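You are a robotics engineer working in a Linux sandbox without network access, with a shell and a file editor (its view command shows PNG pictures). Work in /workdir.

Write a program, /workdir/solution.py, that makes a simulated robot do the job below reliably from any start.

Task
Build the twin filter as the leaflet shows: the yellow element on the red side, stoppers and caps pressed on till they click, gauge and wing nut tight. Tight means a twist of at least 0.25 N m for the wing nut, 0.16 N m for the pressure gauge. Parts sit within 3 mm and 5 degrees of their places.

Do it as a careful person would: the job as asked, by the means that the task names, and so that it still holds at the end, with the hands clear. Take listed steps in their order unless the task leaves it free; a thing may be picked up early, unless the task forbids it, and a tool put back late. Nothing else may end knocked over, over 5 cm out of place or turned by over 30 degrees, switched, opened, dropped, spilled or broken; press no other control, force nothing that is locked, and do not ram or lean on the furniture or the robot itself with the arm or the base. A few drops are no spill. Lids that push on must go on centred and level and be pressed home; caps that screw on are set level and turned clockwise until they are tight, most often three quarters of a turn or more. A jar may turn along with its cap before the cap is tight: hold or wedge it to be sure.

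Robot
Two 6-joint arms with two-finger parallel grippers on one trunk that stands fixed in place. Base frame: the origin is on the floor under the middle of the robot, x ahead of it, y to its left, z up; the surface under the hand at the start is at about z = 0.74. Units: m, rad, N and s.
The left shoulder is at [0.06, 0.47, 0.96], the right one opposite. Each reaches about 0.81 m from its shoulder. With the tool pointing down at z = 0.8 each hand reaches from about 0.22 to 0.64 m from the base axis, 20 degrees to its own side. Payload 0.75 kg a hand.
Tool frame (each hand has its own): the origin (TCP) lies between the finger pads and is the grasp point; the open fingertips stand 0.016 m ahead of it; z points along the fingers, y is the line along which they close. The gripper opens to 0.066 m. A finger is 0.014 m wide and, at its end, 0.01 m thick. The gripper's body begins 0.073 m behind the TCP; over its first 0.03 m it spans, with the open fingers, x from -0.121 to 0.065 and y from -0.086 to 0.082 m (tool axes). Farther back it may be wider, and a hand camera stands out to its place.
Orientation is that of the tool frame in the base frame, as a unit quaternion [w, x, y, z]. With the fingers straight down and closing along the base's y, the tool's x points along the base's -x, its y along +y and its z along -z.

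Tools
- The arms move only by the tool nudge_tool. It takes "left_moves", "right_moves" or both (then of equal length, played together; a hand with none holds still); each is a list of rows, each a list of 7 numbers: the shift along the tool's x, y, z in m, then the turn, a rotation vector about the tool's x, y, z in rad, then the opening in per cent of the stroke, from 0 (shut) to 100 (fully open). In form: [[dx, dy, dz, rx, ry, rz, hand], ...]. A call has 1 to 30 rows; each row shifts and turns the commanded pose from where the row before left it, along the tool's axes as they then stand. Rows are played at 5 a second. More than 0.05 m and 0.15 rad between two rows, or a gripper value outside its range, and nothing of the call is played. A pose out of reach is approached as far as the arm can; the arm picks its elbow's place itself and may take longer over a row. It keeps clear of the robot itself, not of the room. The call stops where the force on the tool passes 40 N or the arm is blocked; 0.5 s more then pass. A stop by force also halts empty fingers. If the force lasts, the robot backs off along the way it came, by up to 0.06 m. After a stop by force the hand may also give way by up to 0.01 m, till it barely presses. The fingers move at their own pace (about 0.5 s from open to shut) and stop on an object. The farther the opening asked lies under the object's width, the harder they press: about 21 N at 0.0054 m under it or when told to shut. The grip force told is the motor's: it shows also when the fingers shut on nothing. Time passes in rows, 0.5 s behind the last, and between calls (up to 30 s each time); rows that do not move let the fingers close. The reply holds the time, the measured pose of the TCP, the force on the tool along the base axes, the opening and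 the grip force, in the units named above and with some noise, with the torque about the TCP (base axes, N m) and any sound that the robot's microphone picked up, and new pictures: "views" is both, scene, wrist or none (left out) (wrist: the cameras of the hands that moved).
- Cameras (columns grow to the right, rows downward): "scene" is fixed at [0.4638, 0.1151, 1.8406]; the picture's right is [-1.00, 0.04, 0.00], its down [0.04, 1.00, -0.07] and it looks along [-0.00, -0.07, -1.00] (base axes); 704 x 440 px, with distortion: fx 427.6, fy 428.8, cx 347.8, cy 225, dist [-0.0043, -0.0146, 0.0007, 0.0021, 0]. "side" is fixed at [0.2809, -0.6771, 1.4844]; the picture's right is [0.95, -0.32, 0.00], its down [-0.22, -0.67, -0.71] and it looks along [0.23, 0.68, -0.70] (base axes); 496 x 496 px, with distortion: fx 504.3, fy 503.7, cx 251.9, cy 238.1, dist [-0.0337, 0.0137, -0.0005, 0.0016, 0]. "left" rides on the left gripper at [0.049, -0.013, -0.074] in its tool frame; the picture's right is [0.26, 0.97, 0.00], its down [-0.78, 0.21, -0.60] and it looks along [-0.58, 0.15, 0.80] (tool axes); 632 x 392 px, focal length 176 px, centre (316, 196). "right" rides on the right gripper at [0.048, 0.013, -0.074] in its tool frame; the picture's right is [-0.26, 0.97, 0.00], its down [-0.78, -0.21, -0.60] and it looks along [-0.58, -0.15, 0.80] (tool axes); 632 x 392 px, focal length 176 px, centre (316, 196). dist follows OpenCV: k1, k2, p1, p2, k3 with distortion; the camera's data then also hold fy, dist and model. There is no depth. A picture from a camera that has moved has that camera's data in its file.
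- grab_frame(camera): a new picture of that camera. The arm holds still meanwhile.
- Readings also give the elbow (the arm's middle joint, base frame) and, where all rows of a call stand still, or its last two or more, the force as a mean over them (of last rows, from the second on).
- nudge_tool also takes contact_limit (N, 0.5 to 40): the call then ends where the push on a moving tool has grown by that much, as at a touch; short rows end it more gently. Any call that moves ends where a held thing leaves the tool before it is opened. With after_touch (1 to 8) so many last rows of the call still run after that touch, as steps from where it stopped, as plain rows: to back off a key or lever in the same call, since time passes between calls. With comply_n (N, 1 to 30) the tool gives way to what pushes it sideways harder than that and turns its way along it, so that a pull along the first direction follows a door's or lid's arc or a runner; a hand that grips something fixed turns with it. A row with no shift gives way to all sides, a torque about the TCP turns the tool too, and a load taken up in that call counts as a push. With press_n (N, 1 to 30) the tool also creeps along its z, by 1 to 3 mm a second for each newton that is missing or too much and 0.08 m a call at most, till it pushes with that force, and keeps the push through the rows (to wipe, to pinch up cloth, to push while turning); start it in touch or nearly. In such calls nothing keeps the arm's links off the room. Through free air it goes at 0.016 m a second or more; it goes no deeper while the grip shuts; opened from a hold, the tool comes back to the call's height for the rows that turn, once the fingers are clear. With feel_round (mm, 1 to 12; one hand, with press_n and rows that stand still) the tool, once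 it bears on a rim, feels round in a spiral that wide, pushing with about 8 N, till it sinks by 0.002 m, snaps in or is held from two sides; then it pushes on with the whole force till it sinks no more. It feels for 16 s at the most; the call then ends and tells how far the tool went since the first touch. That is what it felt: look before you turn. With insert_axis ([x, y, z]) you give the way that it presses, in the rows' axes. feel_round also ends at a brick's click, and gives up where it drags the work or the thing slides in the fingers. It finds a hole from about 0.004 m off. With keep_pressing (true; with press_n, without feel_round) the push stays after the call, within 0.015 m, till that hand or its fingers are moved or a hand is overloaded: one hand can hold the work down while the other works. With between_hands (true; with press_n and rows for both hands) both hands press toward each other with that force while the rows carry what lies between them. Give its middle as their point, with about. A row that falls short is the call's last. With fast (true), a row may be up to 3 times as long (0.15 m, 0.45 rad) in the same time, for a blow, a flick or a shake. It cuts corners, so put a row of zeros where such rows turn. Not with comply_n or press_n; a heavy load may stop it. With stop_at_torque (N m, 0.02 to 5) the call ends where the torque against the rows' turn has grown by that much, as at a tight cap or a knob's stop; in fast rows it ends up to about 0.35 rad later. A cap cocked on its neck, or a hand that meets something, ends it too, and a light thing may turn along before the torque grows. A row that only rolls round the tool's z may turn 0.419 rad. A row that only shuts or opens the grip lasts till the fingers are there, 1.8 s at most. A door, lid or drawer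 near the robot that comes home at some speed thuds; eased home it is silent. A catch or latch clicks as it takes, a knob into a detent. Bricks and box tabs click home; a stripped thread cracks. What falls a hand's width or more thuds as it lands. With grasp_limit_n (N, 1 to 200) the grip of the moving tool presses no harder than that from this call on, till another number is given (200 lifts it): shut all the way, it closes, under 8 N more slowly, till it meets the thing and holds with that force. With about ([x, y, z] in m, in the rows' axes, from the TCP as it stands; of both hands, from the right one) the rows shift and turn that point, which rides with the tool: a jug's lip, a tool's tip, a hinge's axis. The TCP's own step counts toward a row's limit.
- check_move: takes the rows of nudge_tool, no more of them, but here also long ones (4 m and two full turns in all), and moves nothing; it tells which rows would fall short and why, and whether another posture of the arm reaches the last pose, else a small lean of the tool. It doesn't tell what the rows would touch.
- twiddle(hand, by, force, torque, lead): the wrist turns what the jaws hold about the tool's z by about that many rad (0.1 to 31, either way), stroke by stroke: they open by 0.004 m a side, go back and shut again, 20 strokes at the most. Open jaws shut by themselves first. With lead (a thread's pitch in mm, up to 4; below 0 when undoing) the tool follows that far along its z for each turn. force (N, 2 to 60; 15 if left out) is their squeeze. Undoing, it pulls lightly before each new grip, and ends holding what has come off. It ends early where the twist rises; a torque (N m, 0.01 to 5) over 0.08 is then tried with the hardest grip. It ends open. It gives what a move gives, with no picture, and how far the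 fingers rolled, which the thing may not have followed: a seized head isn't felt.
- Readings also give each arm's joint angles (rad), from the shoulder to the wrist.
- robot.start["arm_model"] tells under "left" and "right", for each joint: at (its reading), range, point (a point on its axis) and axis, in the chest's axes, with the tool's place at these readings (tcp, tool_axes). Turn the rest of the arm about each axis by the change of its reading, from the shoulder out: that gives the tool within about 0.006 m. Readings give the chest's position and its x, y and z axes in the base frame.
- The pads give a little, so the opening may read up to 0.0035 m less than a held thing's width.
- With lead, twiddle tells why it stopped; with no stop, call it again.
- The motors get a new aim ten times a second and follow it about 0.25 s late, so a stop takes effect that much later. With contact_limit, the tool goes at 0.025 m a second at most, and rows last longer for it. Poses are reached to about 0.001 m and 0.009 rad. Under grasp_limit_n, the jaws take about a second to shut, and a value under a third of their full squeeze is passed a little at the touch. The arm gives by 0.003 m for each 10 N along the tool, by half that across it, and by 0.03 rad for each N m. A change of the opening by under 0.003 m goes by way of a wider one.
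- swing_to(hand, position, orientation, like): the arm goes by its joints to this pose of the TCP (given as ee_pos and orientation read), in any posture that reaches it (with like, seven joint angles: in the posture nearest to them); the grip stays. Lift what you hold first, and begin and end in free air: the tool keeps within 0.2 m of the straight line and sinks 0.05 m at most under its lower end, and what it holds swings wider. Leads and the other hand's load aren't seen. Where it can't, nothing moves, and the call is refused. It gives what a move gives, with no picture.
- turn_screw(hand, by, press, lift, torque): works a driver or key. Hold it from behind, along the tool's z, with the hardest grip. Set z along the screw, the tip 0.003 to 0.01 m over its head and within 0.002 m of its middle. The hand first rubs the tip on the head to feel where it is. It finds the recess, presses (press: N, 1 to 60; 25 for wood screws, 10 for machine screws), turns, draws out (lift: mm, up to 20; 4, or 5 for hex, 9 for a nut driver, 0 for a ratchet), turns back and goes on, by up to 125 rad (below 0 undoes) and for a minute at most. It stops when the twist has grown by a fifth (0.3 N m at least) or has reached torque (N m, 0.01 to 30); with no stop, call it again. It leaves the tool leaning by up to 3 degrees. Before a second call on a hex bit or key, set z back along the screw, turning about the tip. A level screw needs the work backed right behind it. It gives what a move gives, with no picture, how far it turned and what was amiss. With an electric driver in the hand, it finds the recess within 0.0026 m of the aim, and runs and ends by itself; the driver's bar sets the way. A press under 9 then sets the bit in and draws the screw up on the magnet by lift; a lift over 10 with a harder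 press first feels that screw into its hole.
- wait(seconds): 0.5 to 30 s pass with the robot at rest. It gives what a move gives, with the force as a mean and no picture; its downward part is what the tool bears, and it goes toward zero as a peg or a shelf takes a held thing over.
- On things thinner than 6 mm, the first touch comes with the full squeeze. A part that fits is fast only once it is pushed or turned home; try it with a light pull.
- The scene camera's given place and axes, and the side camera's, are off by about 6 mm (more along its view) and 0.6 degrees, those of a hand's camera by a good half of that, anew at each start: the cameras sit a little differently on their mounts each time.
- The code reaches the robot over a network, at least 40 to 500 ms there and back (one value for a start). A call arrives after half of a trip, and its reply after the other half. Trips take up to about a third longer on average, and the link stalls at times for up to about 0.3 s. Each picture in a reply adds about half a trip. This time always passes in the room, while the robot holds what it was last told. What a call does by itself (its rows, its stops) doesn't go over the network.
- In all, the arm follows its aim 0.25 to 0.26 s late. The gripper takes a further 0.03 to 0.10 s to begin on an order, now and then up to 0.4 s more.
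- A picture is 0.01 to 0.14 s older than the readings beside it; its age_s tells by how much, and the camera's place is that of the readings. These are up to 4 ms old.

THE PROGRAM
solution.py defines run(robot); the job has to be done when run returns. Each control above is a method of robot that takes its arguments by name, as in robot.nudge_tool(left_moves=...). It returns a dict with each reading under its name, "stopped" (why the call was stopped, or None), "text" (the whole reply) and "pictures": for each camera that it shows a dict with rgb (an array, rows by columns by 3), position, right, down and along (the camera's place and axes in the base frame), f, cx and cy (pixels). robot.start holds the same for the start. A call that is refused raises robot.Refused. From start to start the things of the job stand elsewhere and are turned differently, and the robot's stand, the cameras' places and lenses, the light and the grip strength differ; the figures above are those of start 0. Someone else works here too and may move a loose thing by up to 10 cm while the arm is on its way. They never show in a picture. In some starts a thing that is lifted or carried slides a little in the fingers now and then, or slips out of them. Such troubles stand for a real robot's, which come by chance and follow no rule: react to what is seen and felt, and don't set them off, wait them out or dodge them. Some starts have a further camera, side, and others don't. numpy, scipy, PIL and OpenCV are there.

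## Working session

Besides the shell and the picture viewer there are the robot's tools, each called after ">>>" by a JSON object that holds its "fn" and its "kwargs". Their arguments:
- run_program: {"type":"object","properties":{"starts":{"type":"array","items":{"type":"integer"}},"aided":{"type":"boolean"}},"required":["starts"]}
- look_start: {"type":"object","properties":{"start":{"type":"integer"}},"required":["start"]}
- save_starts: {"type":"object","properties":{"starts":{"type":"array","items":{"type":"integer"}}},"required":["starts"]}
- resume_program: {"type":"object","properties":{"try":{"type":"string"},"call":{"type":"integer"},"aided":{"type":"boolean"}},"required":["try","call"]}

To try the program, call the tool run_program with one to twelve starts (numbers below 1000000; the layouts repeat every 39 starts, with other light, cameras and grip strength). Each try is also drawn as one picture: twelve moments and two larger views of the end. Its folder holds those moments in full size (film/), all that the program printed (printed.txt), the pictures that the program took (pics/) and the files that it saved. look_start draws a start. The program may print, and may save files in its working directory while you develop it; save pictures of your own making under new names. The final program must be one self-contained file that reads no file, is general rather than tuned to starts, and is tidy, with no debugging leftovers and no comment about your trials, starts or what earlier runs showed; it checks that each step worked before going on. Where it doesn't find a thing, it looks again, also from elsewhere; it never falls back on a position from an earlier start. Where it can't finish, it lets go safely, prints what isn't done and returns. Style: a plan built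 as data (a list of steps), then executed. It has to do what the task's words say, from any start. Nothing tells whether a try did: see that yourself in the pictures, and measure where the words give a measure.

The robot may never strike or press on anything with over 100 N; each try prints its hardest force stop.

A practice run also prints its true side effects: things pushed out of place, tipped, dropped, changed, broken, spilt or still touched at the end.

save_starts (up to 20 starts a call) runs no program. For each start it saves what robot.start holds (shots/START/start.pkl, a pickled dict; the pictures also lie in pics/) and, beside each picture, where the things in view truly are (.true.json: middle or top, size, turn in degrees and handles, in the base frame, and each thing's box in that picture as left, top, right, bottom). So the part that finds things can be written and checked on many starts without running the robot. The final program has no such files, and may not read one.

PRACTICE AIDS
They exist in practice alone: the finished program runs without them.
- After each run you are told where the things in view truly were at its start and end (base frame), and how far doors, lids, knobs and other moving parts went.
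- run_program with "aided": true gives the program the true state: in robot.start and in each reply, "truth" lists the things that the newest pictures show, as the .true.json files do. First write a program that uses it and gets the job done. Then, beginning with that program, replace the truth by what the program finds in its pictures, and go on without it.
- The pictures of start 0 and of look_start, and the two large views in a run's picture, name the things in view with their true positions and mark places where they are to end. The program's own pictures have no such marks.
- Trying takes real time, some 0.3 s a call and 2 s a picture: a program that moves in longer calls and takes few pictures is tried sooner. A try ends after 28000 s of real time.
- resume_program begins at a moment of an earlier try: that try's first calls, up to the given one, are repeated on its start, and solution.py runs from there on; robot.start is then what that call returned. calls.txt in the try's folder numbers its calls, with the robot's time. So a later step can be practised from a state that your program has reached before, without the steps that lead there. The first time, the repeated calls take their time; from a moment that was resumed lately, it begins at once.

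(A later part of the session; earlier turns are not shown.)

```bash
cd /workdir && cat src/l_job.py && cat src/k_planning.py
```

```text
from k_planning import *  #dev


# ---------------------------------------------------------------- the job

MOST_MOVES, MOST_TURNS = 12, 9


class Job:
    """Works through the plan; after any trouble it clears the hands, looks again and plans anew."""

    def __init__(self, robot):
        self.cell = Cell(robot)
        self.hands = {arm: Hand(self.cell, arm) for arm in self.cell.arms}
        self.planner = Planner(self.cell)

    def part_of(self, step):
        return next((part for part in self.cell.parts if part.step is step), None)

    def left_to_do(self):
        return [step for step in PLAN if not (self.part_of(step) and self.part_of(step).done)]

    def take_again(self, part, hand):
        """Takes hold of a part on the base, with this hand unless the other does better; gives hand, grip and seat."""
        biting = part.twist > 0.6 * part.step.twist
        for _ in range(3):
            options = [(cost + 3 * (each is not hand) - 10 * (biting and grip.firm and run > 40 * DEG), each, grip, tool)
                       for each in self.hands.values() for cost, grip, tool, run in each.regrasps(part)]
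            cost, chosen, grip, tool = min(options, key=lambda option: option[0])
            self.cell.robot.say('  next', chosen.arm.side, grip.width, 'cost %.1f lean %.0f' % (cost, 180 - tilt(tool) / DEG))  #dev
            if not np.isfinite(cost):
                break
            if hand and hand is not chosen:
                hand.withdraw(part)
                self.cell.park(hand.arm)
            hand, seat = chosen, chosen.regrasp(part, grip, tool)
            if seat is not None:
                return hand, grip, seat
        raise Trouble(f"no hand can take hold of the {part.kind.name}")

    def screw(self, part, hand=None):
        """Turns a part that sits on its thread, stroke by stroke, till fresh grips find it tight at once."""
        step, turned, turned_low, stops, height = part.step, 0.0, 0.0, 0, math.inf
        while stops < (2 if height < 1.5 * MM else 3):
            if turned > MOST_TURNS * 2 * math.pi:
                part.step = None if height > 2 * MM else step
                raise Lost(f"the {part.kind.name} does not get tight")
            hand, grip, seat = self.take_again(part, hand)
            height, reserve = hand.height(seat), 1.6 if grip.firm and turned_low < 3 * math.pi else 1.2
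            angle, hard = hand.stroke(step, seat, reserve * step.twist)
            hand.leave_on(step, seat, height)
            turned, turned_low = turned + max(angle, 30 * DEG), turned_low + angle * (height < MM)
            stops = hard * (stops + 1 if angle < 70 * DEG else 1)
        part.done = height < 3.5 * MM
        hand.withdraw(part)

    def press(self, part, step, hand, seat):
        """Presses the held part till it clicks and lets go; it is done unless it is heard to come off again."""
        hand.press(seat)
        part.done = True
        hand.leave_on(step, seat)
        hand.withdraw(part)
        part.done = hand.clicked()

    def fit(self, hand, step):
        """Puts the held part on the base in the way that the step asks for."""
        part = hand.arm.part
        hand.bring(step)
        hand.arm.heard.clear()
        seat = hand.insert(step)
        if step.way == "screw":
            part.step, part.on_base = step, shifted(step.seat, UP * step.rest * MM)
            hand.stroke(step, seat, 1.2 * step.twist)
            hand.leave_on(step, seat, step.rest * MM)
            self.screw(part, hand)
        elif step.way == "press":
            self.press(part, step, hand, seat)
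        else:
            part.done = True
            hand.leave_on(step, seat)
            hand.withdraw(part)
            hand.inspect(part)

    def finish(self, part):
        """Goes on with a part that sits on its place but is not yet tight or home."""
        if part.step.way == "screw":
            return self.screw(part)
        hand, _, seat = self.take_again(part, None)
        hand.arm.heard.clear()
        self.press(part, part.step, hand, seat)

    def work_on(self, step):
        """Makes one move towards the step."""
        if self.part_of(step):
            return self.finish(self.part_of(step))
        move = self.planner.next_move(step)
        self.cell.robot.move(step, move)  #dev
        if not np.isfinite(move.cost):
            raise Lost(f"no hand can get at the {step.kind.name}")
        hand = self.hands[move.arm]
        if move.part.kind is EDGEWISE_YOKE:
            hand.topple(move.part)
            raise Lost("the yoke had to be pushed over")
        hand.pick(move.part, move.wanted)
        if move.place is None:
            self.fit(hand, step)
        else:
            hand.put_down(move.place)

    def empty(self, hand):
        """Frees the hand of its part: on its seat, on the open table, or as one that has been lost."""
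        arm, part = hand.arm, hand.arm.part
        arm.stay(2)
        if part.step:
            hand.let_go()
        elif not hand.holds():
            hand.let_go()
            step = self.left_to_do()[0]
            seat = self.cell.base @ shifted(step.seat, UP * step.rest * MM)
            if norm((part.pose - seat)[:2, 3]) < 0.015:
                part.pose = frame(seat[:3, 3], rot_z(heading(part.pose[:3, 0])))
            else:
                self.cell.parts.remove(part)
        else:
            arm.lift(0.04)
            for slant in part.kind.rests:
                places = [entry for entry, _ in zip(self.planner.free_places(part, slant, [arm]), range(40))]
                costs = [hand.placings(place)[1].min() + crowding for place, crowding in places]
                if np.isfinite(costs).any():
                    return hand.put_down(places[np.argmin(costs)][0], watch=False)
            raise Trouble(f"there is no place for the {part.kind.name}")

    def stand_back(self):
        """Empties both hands and parks the arms, with some tries."""
        for hand in self.hands.values():
            for attempt in range(4):
                try:
                    if hand.arm.part:
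                        self.empty(hand)
                    if attempt or self.cell.space(hand.arm).clearance(hand.arm.joints[None], hand.arm.opening) < 0.01:
                        hand.arm.lift(0.04)
                    self.cell.park(hand.arm)
                    break
                except Trouble as trouble:
                    print(f"Standing back: {trouble}.")
                    self.cell.robot.say('TROUBLE back', trouble)  #dev

    def run(self):
        cell, moves, lost = self.cell, dict.fromkeys(PLAN, 0), True
        cell.survey()
        cell.robot.surveyed()  #dev
        while self.left_to_do() and moves[self.left_to_do()[0]] < MOST_MOVES:
            try:
                if not lost:
                    cell.check(cell.look_down(), cell.parts)
                else:
                    cell.take_stock()
                lost, step = False, self.left_to_do()[0]
                moves[step] += 1
                self.work_on(step)
                cell.robot.done(step)  #dev
            except Trouble as trouble:
                print(f"Trying again: {trouble}.")
                cell.robot.say('TROUBLE', trouble)  #dev
                moves[self.left_to_do()[0]] += lost
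                lost = lost or isinstance(trouble, Lost)
            self.stand_back()


def run(robot):
    job = Job(robot)
    job.cell.robot.job(job)  #dev
    try:
        job.run()
    except Trouble as trouble:
        print(f"Giving up: {trouble}.")
        job.stand_back()
    for step in job.left_to_do():
        print(f"Not done: {step.name}.")
    if not job.left_to_do():
        print("The twin filter is built.")
from j_handling import *  #dev


# ---------------------------------------------------------------- choosing the next move

DETOUR, DEAD_END = 5.0, 40.0


@dataclass
class Move:
    """Take a part with one arm, by the grasps wanted; then fit it or, given a place, set it down there."""
    cost: float
    arm: Arm = None
    part: Part = None
    wanted: np.ndarray = None
    place: np.ndarray = None


def cheapest(moves):
    return min([Move(np.inf), *moves], key=lambda move: move.cost)


class Planner:
    """Finds the next move towards a step: fit the part, or first shift it or what is in its way."""

    def __init__(self, cell):
        self.cell = cell

    def picks(self, arm, kind, pose, skip=()):
        """What each grip and lean costs on a part that rests at this pose; one that another lies on has none."""
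        space = self.cell.space(arm, skip, [(kind.shape, pose)], alone=True)
        others = [(part.kind.shape, part.pose) for part in self.cell.loose() if part not in skip]
        pinned = gap_to(others, apply(pose, kind.shape.points) + UP * 6 * MM).min() < -3 * MM
        return rate_picks(space, kind, levelled(kind, pose)).min(-1) + (np.inf if pinned else 0.0)

    def fittings(self, arm, step, skip):
        """What each grip and lean costs when the part is fitted."""
        space = self.cell.space(arm, skip, alone=True)
        return np.array([rate_fittings(space, step, self.cell.base, tools[:, 0], grip.width * MM)[1].min(-1)
                         for grip, tools in zip(step.kind.grips, grasp_table(step.kind))])

    def free_places(self, part, slant, arms, shunned=None, skip=()):
        """Poses at which the part could rest on the table, each with a cost for lack of room.

        Roomy ones that are near to all these arms tend to come first.
        """
        cell, shape, bodies = self.cell, part.kind.shape, self.cell.bodies([part, *skip])
        inland = cv2.distanceTransform(np.pad(cell.table.astype(np.uint8), 1), cv2.DIST_L2, 5)[1:-1, 1:-1] * VOXEL
        room = np.minimum(inland, gap_to(bodies, SPOTS + UP * 4 * MM))
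        far = np.max([np.linalg.norm(SPOTS - arm.linkage.shoulder, axis=2) for arm in arms], 0)
        ranks = (far - 0.6).clip(0) / 0.04 + 3 * np.exp(-room / 0.05) + cell.rng.uniform(0, 1.5, room.shape)
        usable = (room > 0.02) & (np.abs(SPOTS[..., :2] - (0.42, 0)) < (0.22, 0.56)).all(2)
        if shunned is not None:
            usable &= np.linalg.norm(SPOTS[..., :2] - shunned[:2], axis=2) > 0.17
        spots = SPOTS[usable][np.argsort(ranks[usable])]
        while len(spots):
            spot, spots = spots[0], spots[np.linalg.norm(spots - spots[0], axis=1) > 0.012]
            place = shifted(resting(part.kind, slant * DEG, cell.rng.uniform(0, 2 * math.pi)), spot)
            points = apply(place, shape.points[::5])
            row, column = np.round((points - SPOTS[0, 0])[:, :2] / VOXEL).astype(int).clip(0, np.subtract(room.shape, 1)).T
            gap = min(gap_to(bodies, points).min(), inland[row, column].min() - 5 * MM)
            if gap > 7 * MM:
                yield place, 3 * math.exp(-gap / 0.04) + 4 * math.exp(-gap / 0.008)

    def relay(self, step, part, tries, shunned=None, skip=(), suits=None):
        """Setting the part down, as upright as can be, at a place that suits and from where it is easier to fit."""
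        arms, kind, skip = self.cell.arms, part.kind, [part, *skip]
        picks = [self.picks(arm, kind, part.pose, skip) for arm in arms]
        if not np.isfinite(picks).any():
            return Move(np.inf)
        fittings, best = [self.fittings(arm, step, skip) for arm in arms], Move(np.inf)
        nearer = arms[np.min(picks, (1, 2)).argmin()]
        for slant in [rest for rest in kind.rests if rest == 0 or 30 < rest < tilt(levelled(kind, part.pose)) / DEG + 35]:
            pairs = zip(*(self.free_places(part, slant, near, shunned, skip) for near in (arms, [nearer])))
            for index, (place, crowding) in enumerate(chain.from_iterable(pairs)):
                if index == tries or (index >= 16 and best.cost < DEAD_END):
                    break
                there = [self.picks(arm, kind, place, skip) for arm in arms]
                later = crowding + min(np.add(there, fittings).min(), DEAD_END)
                move = cheapest(Move((pick + wanted).min() + later, arm, part, wanted, place)
                                for arm, pick, wanted in zip(arms, picks, there))
                if move.cost < best.cost and (suits is None or suits(place)):
                    best = move
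            if np.isfinite(best.cost):
                break
        return best

    def aside(self, part, point, others=(), is_clear=None):
        """Shifting a part away from the point, to where is_clear holds once the others are gone too."""
        def suits(place):
            home, part.pose = part.pose, place
            clear = is_clear is None or is_clear(others)
            part.pose = home
            return clear

        return self.relay(next(step for step in reversed(PLAN) if step.kind is part.kind), part, 40, point, suits=suits)

    def make_room(self, point, own, is_clear):
        """Shifting one of the fewest parts near the point, own aside, without which is_clear holds."""
        near = [part for part in self.cell.loose() if part is not own and part.kind in KINDS]
        near.sort(key=lambda part: norm(part.middle - point))
        for size in (1, 2, 3):
            for group in filter(is_clear, combinations(near[:9 - size], size)):
                for part in group:
                    move = self.aside(part, point, [other for other in group if other is not part], is_clear)
                    if np.isfinite(move.cost):
                        return move
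        return Move(np.inf)

    def next_move(self, step):
        arms = self.cell.arms
        parts = [part for part in self.cell.loose() if part.kind.name == step.kind.name]
        if not parts:
            return self.uncovering(step.kind)
        if parts[0].kind is EDGEWISE_YOKE:
            best = cheapest(Move(self.picks(arm, EDGEWISE_YOKE, parts[0].pose, parts).min(), arm, parts[0]) for arm in arms)
            return best if np.isfinite(best.cost) else self.freeing(parts[0])
        moves = [Move(0.0, arm, part, self.fittings(arm, step, [part])) for part in parts for arm in arms]
        if not any(np.isfinite(move.wanted).any() for move in moves):
            return self.make_room((self.cell.base @ step.seat)[:3, 3], None,
                                  lambda skip: any(np.isfinite(self.fittings(arm, step, skip)).any() for arm in arms))
        for move in moves:
            move.cost = (self.picks(move.arm, step.kind, move.part.pose, [move.part]) + move.wanted).min()
        best = cheapest(moves)
        if best.cost > min(move.wanted.min() for move in moves) + DETOUR + 3:
            detour = cheapest(self.relay(step, part, 20 if np.isfinite(best.cost) else 80) for part in parts)
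            best = detour if detour.cost + DETOUR < best.cost else best
        for part in parts:
            if best.cost > DEAD_END:
                clearing = self.opening_relay(step, part) if self.within_reach(part) else self.freeing(part)
                best = clearing if np.isfinite(clearing.cost) else best
        return best

    def within_reach(self, part, skip=()):
        return any(np.isfinite(self.picks(arm, part.kind, part.pose, (part, *skip))).any() for arm in self.cell.arms)

    def freeing(self, part):
        """Shifting what keeps both hands from a part."""
        return self.make_room(part.middle, part, lambda skip: self.within_reach(part, skip))

    def opening_relay(self, step, part):
        """Shifting what is in the way of the relay that would be best on a clear table."""
        ideal, arms = self.relay(step, part, 40, skip=self.cell.loose()), self.cell.arms

        def is_clear(skip):
            there = {arm: self.picks(arm, part.kind, ideal.place, (part, *skip)) for arm in arms}
            return (np.isfinite(there[ideal.arm] + self.picks(ideal.arm, part.kind, part.pose, (part, *skip))).any()
                    and any(np.isfinite(there[arm] + self.fittings(arm, step, (part, *skip))).any() for arm in arms))

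        return self.make_room(ideal.place[:3, 3], part, is_clear) if ideal.cost < DEAD_END else Move(np.inf)

    def uncovering(self, kind):
        """Shifting the yoke where it lies aslant, as a part that is not in sight may be under it."""
        for part in self.cell.loose():
            if part.kind is YOKE and tilt(levelled(YOKE, part.pose)) > 3 * DEG:
                return self.aside(part, part.middle)
        raise Lost(f"no {kind.name} is in sight")
```

```bash
cd /workdir && cat src/i_cell.py && cat src/h_grasps.py
```

```text
from h_grasps import *  #dev


# ---------------------------------------------------------------- the work place

PARKED = np.array([0.6, -0.6, 1.9, 0, 1.75, 0])
CLUTTER = Shape(slabs=[(box(150, 900, -900, 900), 700, 935)], pitch=300)
LOOSE_THINGS = Shape(slabs=[(box(150, 900, -900, 900), 700, 865)], pitch=300)


def upright(pose):
    return frame((*pose[:2, 3], TABLE), rot_z(heading(pose[:3, 0])))


def turned_cov(pose, cov):
    """A twist covariance given along the pose's axes, along the base axes."""
    axes = np.kron(np.eye(2), pose[:3, :3])
    return axes @ cov @ axes.T


class Cell:
    """What the robot knows of its work place, and the moves and looks that keep it up to date."""

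    def __init__(self, robot):
        self.robot = robot
        self.arms = [Arm(robot, side) for side in SIDES]
        self.rng = np.random.default_rng(0)
        self.base = self.calibration = self.scene = None
        self.fixtures, self.parts, self.table = [], [], np.zeros(SPOTS.shape[:2], bool)
        self.handled = set()

    def other(self, arm):
        return self.arms[1 - self.arms.index(arm)]

    def bodies(self, skip=()):
        parts = [part for part in self.parts if part not in skip and all(part is not arm.part for arm in self.arms)]
        return [(BASE, self.base)] + self.fixtures + [(part.kind.shape, part.pose) for part in parts]

    def space(self, arm, skip=(), extra=(), alone=False):
        """The arm's free space without some parts or with extra bodies; alone, with the other arm parked."""
        other = self.other(arm)
        joints = self.parked(other) if alone else other.joints
        return Space(arm, other.linkage.links(joints[None]), self.bodies(skip) + list(extra))

    def move_base(self, pose):
        self.base = upright(pose)
        for part in self.parts:
            if part.step:
                part.pose = self.base @ part.on_base

    def see_base(self, arm, picture):
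        """Fits the base in a picture of this hand, if it is in view, and takes that as its place; gives its pose."""
        doubt, views = self.calibration.doubt(arm), self.views([picture], BASE, self.base)
        if len(visible_edges(views[0], BASE, self.base)[0]) < 25:
            return self.base
        for slack, tries in ((spread((2, 2, 0.3), (0.1, 0.1, 0.8)), 600), (spread((10, 10, 0.5), (0.2, 0.2, 6)), 5000)):
            fit = locate(views, BASE, self.base, doubt + slack, tries=tries)
            self.robot.say('  base %.2f %d' % (fit.score, fit.count), tw(offset(self.base, fit.pose)))  #dev
            if fit.score > 0.42:
                self.move_base(fit.pose)
                return fit.pose
        raise Lost("the base is not where it was")

    def grounded(self, part):
        """The part's pose, raised in the likeliest way where it lies in what it stands on."""
        points = apply(part.pose, part.kind.shape.points)
        floor = floor_under([(BASE, self.base)] + self.fixtures[1:], points * (1, 1, 0) + UP * TABLE).min()
        return nudged(part.pose, part.cov[2] / part.cov[2, 2] * np.clip(floor - points[:, 2].min(), 0, 5 * MM))

    def go(self, arm, joints, close=Space.FAR):
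        space, load = self.space(arm), load_balls(arm.part.kind, arm.held) if arm.part else None
        space.close = close
        arm.follow(space.route(joints, max(arm.opening, arm.jaws), load))

    def parked(self, arm):
        return PARKED * (-arm.signs[0], 1, 1, 1, 1, 1)

    def park(self, arm):
        if np.abs(arm.joints - self.parked(arm)).max() > 0.1:
            self.go(arm, self.parked(arm))

    def look(self, arm):
        """A picture from the hand's camera, placed by the calibration."""
        arm.stay(views="wrist")
        picture = Picture(arm.reply["pictures"][arm.side])
        picture.pose = arm.pose @ arm.mount
        picture.screens = [(finger_shape(round(arm.opening * 500)), arm.pose)]
        return picture

    def look_down(self):
        """A picture from the scene camera, placed by the survey once that is done."""
        picture = Picture(self.robot.grab_frame(camera="scene")["pictures"]["scene"])
        picture.pose = picture.pose if self.scene is None else self.scene
        return picture

    def views(self, pictures, shape, pose):
        """The pictures, screened by what is known to be in the way of this body."""
        held = [(arm.part.kind.shape, arm.pose @ arm.held) for arm in self.arms if arm.part]
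        return [picture.among(self.bodies() + held, shape, pose) for picture in pictures]

    def calibrate(self, arm, count=8):
        """Shows the base to the hand's camera in the postures that teach the most."""
        calibration, rng, base = self.calibration, np.random.default_rng(0), self.base
        origins = np.c_[base[:2, 3] + rng.uniform(-0.3, 0.3, (1500, 2)), rng.uniform(0.97, 1.06, 1500)]
        azimuths, rolls = rng.uniform(-math.pi, math.pi, (2, 1500))
        stands = arm.solve(frames(origins, pointing(azimuths, rng.uniform(0, 55 * DEG, 1500)) @ turns(2, rolls)))
        stands = stands[(arm.room(stands) > 0.1) & (np.abs(stands[:, 3]) < 1.3)]
        stands = stands[self.space(arm).clearance(stands, STROKE) > 0.02]
        marks = apply(base, np.array([(x, y, 25) for x in (-100, 0, 100) for y in (-50, 50)]) * MM)
        stands = [joints for joints in stands if self.sees(arm, joints, marks).sum() >= len(marks) - 1]
        taken = 0
        for attempt in range(min(2 * count, len(stands))):
            merits = [calibration.gain(arm, joints) - 0.6 * np.abs(joints - arm.joints).max() for joints in stands]
            self.go(arm, stands.pop(int(np.argmax(merits))))
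            picture = self.look(arm)
            cov = 1.5 * calibration.doubt(arm) + spread(2, 0.4)
            fit = locate([picture], BASE, calibration.base, cov, tries=4000 if taken < 3 else 800)
            fit = refine([picture], BASE, fit.pose, fit.pose, spread(20, 5), (0.9, 0.6))
            self.robot.say(arm.side, 'cal score %.2f %d' % (fit.score, fit.count), tw(offset(calibration.base, fit.pose)))  #dev
            if fit.score > 0.42:
                calibration.add(arm, fit)
                taken += 1
            if taken == count:
                return
        raise Trouble(f"the {arm.side} hand's camera does not see the base well enough")

    @staticmethod
    def sees(arm, joints, points):
        """Which of the points the hand's camera would see past its open fingers."""
        local = apply(inverse(arm.linkage.forward(joints)), points)
        seen = apply(inverse(arm.mount), local)
        inside = (np.abs(seen[:, :2]) < (1.5, 0.95) * seen[:, 2:]).all(1) & (seen[:, 2] > 0.05)
        return inside & ~finger_shape(33).hides(local, arm.mount[:3, 3])

    def overview(self, count=3):
        """Pictures of the whole table from both hands, each time from other places."""
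        rng, pictures = self.rng, []
        spots = np.mgrid[0.2:0.76:0.05, -0.65:0.66:0.05, TABLE:TABLE + 1].reshape(3, -1).T
        spots = spots[BASE.distance(apply(inverse(self.base), spots)) > 0.01]
        known = np.full(len(spots), 0.1)
        for arm in self.arms:
            origins = rng.uniform((0.25, -0.1, 0.9), (0.62, 0.6, 1.02), (1200, 3)) * (1, -arm.signs[0], 1)
            azimuths, rolls = rng.uniform(-math.pi, math.pi, (2, 1200))
            stands = arm.solve(frames(origins, pointing(azimuths, rng.uniform(0, 55 * DEG, 1200)) @ turns(2, rolls)))
            stands = stands[(arm.room(stands) > 0.1) & (np.abs(stands[:, 3]) < 1.3)]
            space = self.space(arm, extra=[(LOOSE_THINGS, np.eye(4))])
            stands = stands[space.clearance(stands, STROKE) > 0.025]
            cameras = arm.linkage.forward(stands) @ arm.mount
            rays = spots - cameras[:, None, :3, 3]
            depths = (rays * cameras[:, None, :3, 2]).sum(2).clip(0.05)
            details = (0.25 / depths) ** 2 * (rays[..., 2] / np.linalg.norm(rays, axis=2)) ** 2
            details = details.clip(0, 1.5) * [self.sees(arm, joints, spots) for joints in stands]
            for _ in range(count):
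                merits = np.log(known + details).mean(1) - 0.015 * np.abs(stands - arm.joints).max(1)
                best = int(np.argmax(merits))
                known, details[best] = known + details[best], 0
                arm.jaws = STROKE
                arm.follow(space.route(stands[best], STROKE))
                pictures.append(self.look(arm))
            arm.follow(space.route(self.parked(arm), STROKE))
        return pictures

    def loose(self):
        return [part for part in self.parts if part.step is None]

    def missing(self):
        return [kind for kind in KINDS if self.lacks(kind)]

    def lacks(self, kind):
        return sum(part.kind.name == kind.name for part in self.parts) < kind.count

    def gone(self, pictures, part):
        """Whether the pictures show the part's place well, and the part is not there."""
        shape = part.kind.shape
        fit = refine(self.views(pictures, shape, part.pose), shape, part.pose, part.pose, spread(2.5, (1, 1, 1.5)))
        self.robot.gone(part, fit)  #dev
        return fit.score < 0.33 and fit.count > 0.3 * len(shape.points)

    def check(self, picture, parts):
        """Raises Lost where the picture shows that one of these parts has left its place."""
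        for part in parts:
            if not part.doubted and self.gone([picture], part):
                part.doubted = True
                raise Lost(f"the {part.kind.name} seems to have moved")

    def search(self, pictures, least, on_base=False):
        """Adds the missing parts that the pictures show with at least that merit, beside or on the base.

        Only a part that has been in a hand can have fallen on the base; the ports there look like caps.
        """
        kinds = [kind for kind in self.missing() if kind in self.handled or not on_base]
        if not kinds:
            return
        base, low = (BASE, self.base), SPOTS + UP * 4 * MM
        covers = [body for body in self.bodies() if body[0] not in BOARDS + (BASE,) * on_base]
        allowed = gap_to([base], low) < 0.02 if on_base else gap_to([base, self.fixtures[0]], low) > 5 * MM
        for step in PLAN:
            if step.kind.shape is CAP_SHAPE:
                allowed &= np.linalg.norm((SPOTS - (self.base @ step.seat)[:3, 3])[..., :2], axis=2) > 0.022
        found, table = find_parts(pictures, kinds, [base] + self.fixtures[1:], covers, allowed)
        self.table |= table
        for merit, part in found:
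            take = merit > least and self.lacks(part.kind) and not any(overlap(part, known) for known in self.parts)
            self.robot.found(merit, part, take, least)  #dev
            if take:
                part.pose = self.grounded(part)
                self.parts.append(part)

    def sort_out(self, pictures):
        """Keeps the parts that the pictures still show in their places and looks for the others."""
        gone = [part for part in self.parts if self.gone(pictures, part)]
        self.parts = [part for part in self.parts if part not in gone]
        self.search(pictures, 0.9)
        self.search(pictures, 0.7)
        for part in gone:
            if part.step and self.lacks(part.kind):
                self.parts.append(part)
        self.search(pictures, 0.8, on_base=True)
        self.search(pictures, 0.58)

    def take_stock(self):
        """Finds the base and all parts anew; both arms start and end parked."""
        picture = self.look_down()
        fit = locate(self.views([picture], BASE, self.base), BASE, self.base, spread((5, 5, 1), (0.1, 0.1, 3)))
        self.robot.say('  scene base %.2f' % fit.score, tw(offset(self.base, fit.pose)))  #dev
        if fit.score < 0.42:
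            x, y = self.base[:2, 3]
            fit = max(fit, scan(picture, BASE, (x - 0.13, x + 0.13, y - 0.13, y + 0.13)), key=Fit.merit)
        self.move_base(fit.pose)
        self.robot.tag('overview')  #dev
        pictures = self.overview()
        self.robot.tag('scene2')  #dev
        self.sort_out(pictures + [self.look_down()])
        self.robot.stock()  #dev

    def survey(self):
        """Finds the base and the fixtures from above and calibrates both arms on the base."""
        for arm in self.arms:
            arm.follow(Space.between(arm.joints, self.parked(arm), 0.04))
        picture = self.look_down()
        seen = scan(picture, BASE, (0.24, 0.66, -0.36, 0.36)).pose
        facing = (-120 * DEG, -60 * DEG)
        fixtures = [(shape, scan(picture, shape, area, facing, 4).pose) for shape, area in (
            (LEAFLET, (0.54, 0.88, -0.3, 0.3)), (BOARDS[0], (0.24, 0.56, 0.08, 0.48)), (BOARDS[1], (0.24, 0.56, -0.48, -0.08)))]
        self.base = upright(seen)
        self.fixtures = [(LEAFLET, upright(fixtures[0][1])), (CLUTTER, np.eye(4))]
        self.calibration = Calibration(self.arms, self.base)
        for arm in self.arms:
            self.calibrate(arm)
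            self.park(arm)
        self.base = self.calibration.base
        self.scene = self.base @ inverse(seen) @ picture.pose
        self.fixtures = [(shape, upright(self.base @ inverse(seen) @ pose)) for shape, pose in fixtures]
from g_calibration import *  #dev


# ---------------------------------------------------------------- choosing grasps

PAD = np.array([3.7, 0.0, 10.6]) * MM
TIP_CORNERS = np.array([[-4.2, 0, 5.2], [4.8, 0, 5.2]]) * MM
LEANS = np.arange(-180, 180, 10) * DEG
AZIMUTHS = np.arange(0, 360, 15) * DEG
GAPE = 13 * MM


@lru_cache(None)
def grasp_table(kind):
    """Tool poses in the part's frame, by grip, lean and azimuth, and each grip's width and cost."""
    table = []
    for grip in kind.grips:
        azimuths = AZIMUTHS if kind.round else grip.azimuth + np.array([0, math.pi])
        axes = pointing(azimuths, LEANS[:, None])
        below = (-axes[..., 2, :] @ TIP_CORNERS.T).max(-1).clip(4.2 * MM)
        pads = turns(2, azimuths)[..., 0] * grip.along * MM + (grip.tips * MM + below)[..., None] * UP
        table.append(frames(pads - axes @ PAD, axes))
    return np.array(table)


@lru_cache(None)
def approach_table(kind):
    """The grasp table, with the hand tipped sideways for the grips that ask for it."""
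    table = []
    for grip, tools in zip(kind.grips, grasp_table(kind)):
        axes = tools[..., :3, :3]
        tipping = Rotation.from_rotvec(np.cross(UP, axes[..., 1]).reshape(-1, 3) * grip.cant).as_matrix()
        tipped = tipping.reshape(axes.shape) @ axes
        table.append(frames(tools[..., :3, 3] + (axes - tipped) @ PAD, tipped))
    return np.array(table)


def levelled(kind, pose):
    """The same resting part, right way up if it is reversible, its y level if it is round."""
    if kind.reversible and pose[2, 2] < 0:
        pose = upended(kind.shape, pose)
    if kind.round and tilt(pose) > 1 * DEG:
        pose = pose @ frame(axes=rot_z(heading(pose[2, :2])))
    return pose


def load_balls(kind, held):
    """A held part as balls in the tool frame."""
    points = kind.shape.points[::max(1, len(kind.shape.points) // 50)]
    return np.c_[apply(held, points), np.full(len(points), 3 * MM)]


def rate_stands(space, tools, opening, rises, berth=1.2):
    """What it costs to have the tool at each pose and at these heights over it.

    Poses out of reach or in collision cost infinitely much; tight or awkward ones cost more.
    """
    arm, shape = space.arm, tools.shape[:-2]
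    tools, costs = tools.reshape(-1, 4, 4), np.full(int(np.prod(shape)), np.inf)
    poses = np.repeat(tools[None], len(rises) + 1, 0)
    poses[1:, :, 2, 3] += np.array(rises)[:, None]
    joints = arm.solve(poses)
    room = arm.room(joints).min(0)
    good = np.flatnonzero((room > 0) & (tools[:, 2, 2] < 0.05) & (np.abs(np.diff(joints, axis=0)).max((0, 2)) < 1))
    if len(good):
        good = good[space.clearance(joints[0, good], opening) > -0.2 * MM]
    if len(good):
        gaps = space.clearance(joints[1:, good].reshape(-1, 6), opening).reshape(len(rises), -1).min(0)
        end = joints[0, good]
        awkward = (0.6 * np.arccos(-tools[good, 2, 2]) + 0.25 * end[:, 3] ** 2 + 0.03 * end[:, 5] ** 2
                   + 1.5 * np.exp(-room[good] / 0.12) + 1.5 * np.exp(-(end[:, 4] - JOINT_LOW[4]) / 0.2))
        costs[good] = np.where(gaps > berth * MM, awkward + 8 * np.exp(-gaps / (2.2 * MM)), np.inf)
    return costs.reshape(shape)


def gape(grip):
    return min(STROKE, grip.width * MM + GAPE)


def rate_picks(space, kind, pose):
    """The cost of each grasp of the table on a part that rests at this pose."""
    costs = []
    for grip, tools in zip(kind.grips, approach_table(kind)):
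        top = (kind.height - grip.tips + 20) * MM
        costs.append(grip.cost + rate_stands(space, pose @ tools, gape(grip), (5 * MM, top / 2, top)))
    return np.array(costs)


def rate_placings(space, kind, seat, hand_in_part, width, mouth, slack=2 * MM, berth=1.2):
    """Tool poses that hold a part on its seat, by how it is turned about its own axis, and their costs."""
    spins = AZIMUTHS if kind.round or (kind is NUT and tilt(seat) < 0.3) else np.array([0, math.pi])
    tools = seat @ frames(np.zeros(3), turns(2, spins)) @ hand_in_part[..., None, :, :]
    top = mouth + 12 * MM
    raised = frames(tools[..., :3, 3] + UP * slack, tools[..., :3, :3])
    rises = np.linspace(5 * MM, top, math.ceil(top / 0.03) + 1)
    return tools, rate_stands(space, raised, min(STROKE, width + 8 * MM), rises, berth)


def rate_fittings(space, step, base, hand_in_part, width, slack=2 * MM):
    """The placings of a step and their costs; for screwing it counts how far the tool can turn from them."""
    seat, mouth = base @ step.seat, step.mouths[0] * MM
    tools, costs = rate_placings(space, step.kind, seat, hand_in_part, width, mouth, slack, step.berth)
    return tools, costs + (1.2 * (math.pi - stroke_runs(space.arm, tools, costs)) if step.way == "screw" else 0.0)


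def stroke_runs(arm, tools, costs):
    """For each spin, how far the tool can go on clockwise from there, half a turn at most."""
    joints = arm.solve(tools)
    linked = np.isfinite(costs + np.roll(costs, 1, -1)) & (np.abs(joints - np.roll(joints, 1, -2)).max(-1) < 0.6)
    steps = np.array([np.roll(linked, step, -1) for step in range(len(AZIMUTHS) // 2)])
    return np.cumprod(steps, 0).sum(0) * AZIMUTHS[1]
```

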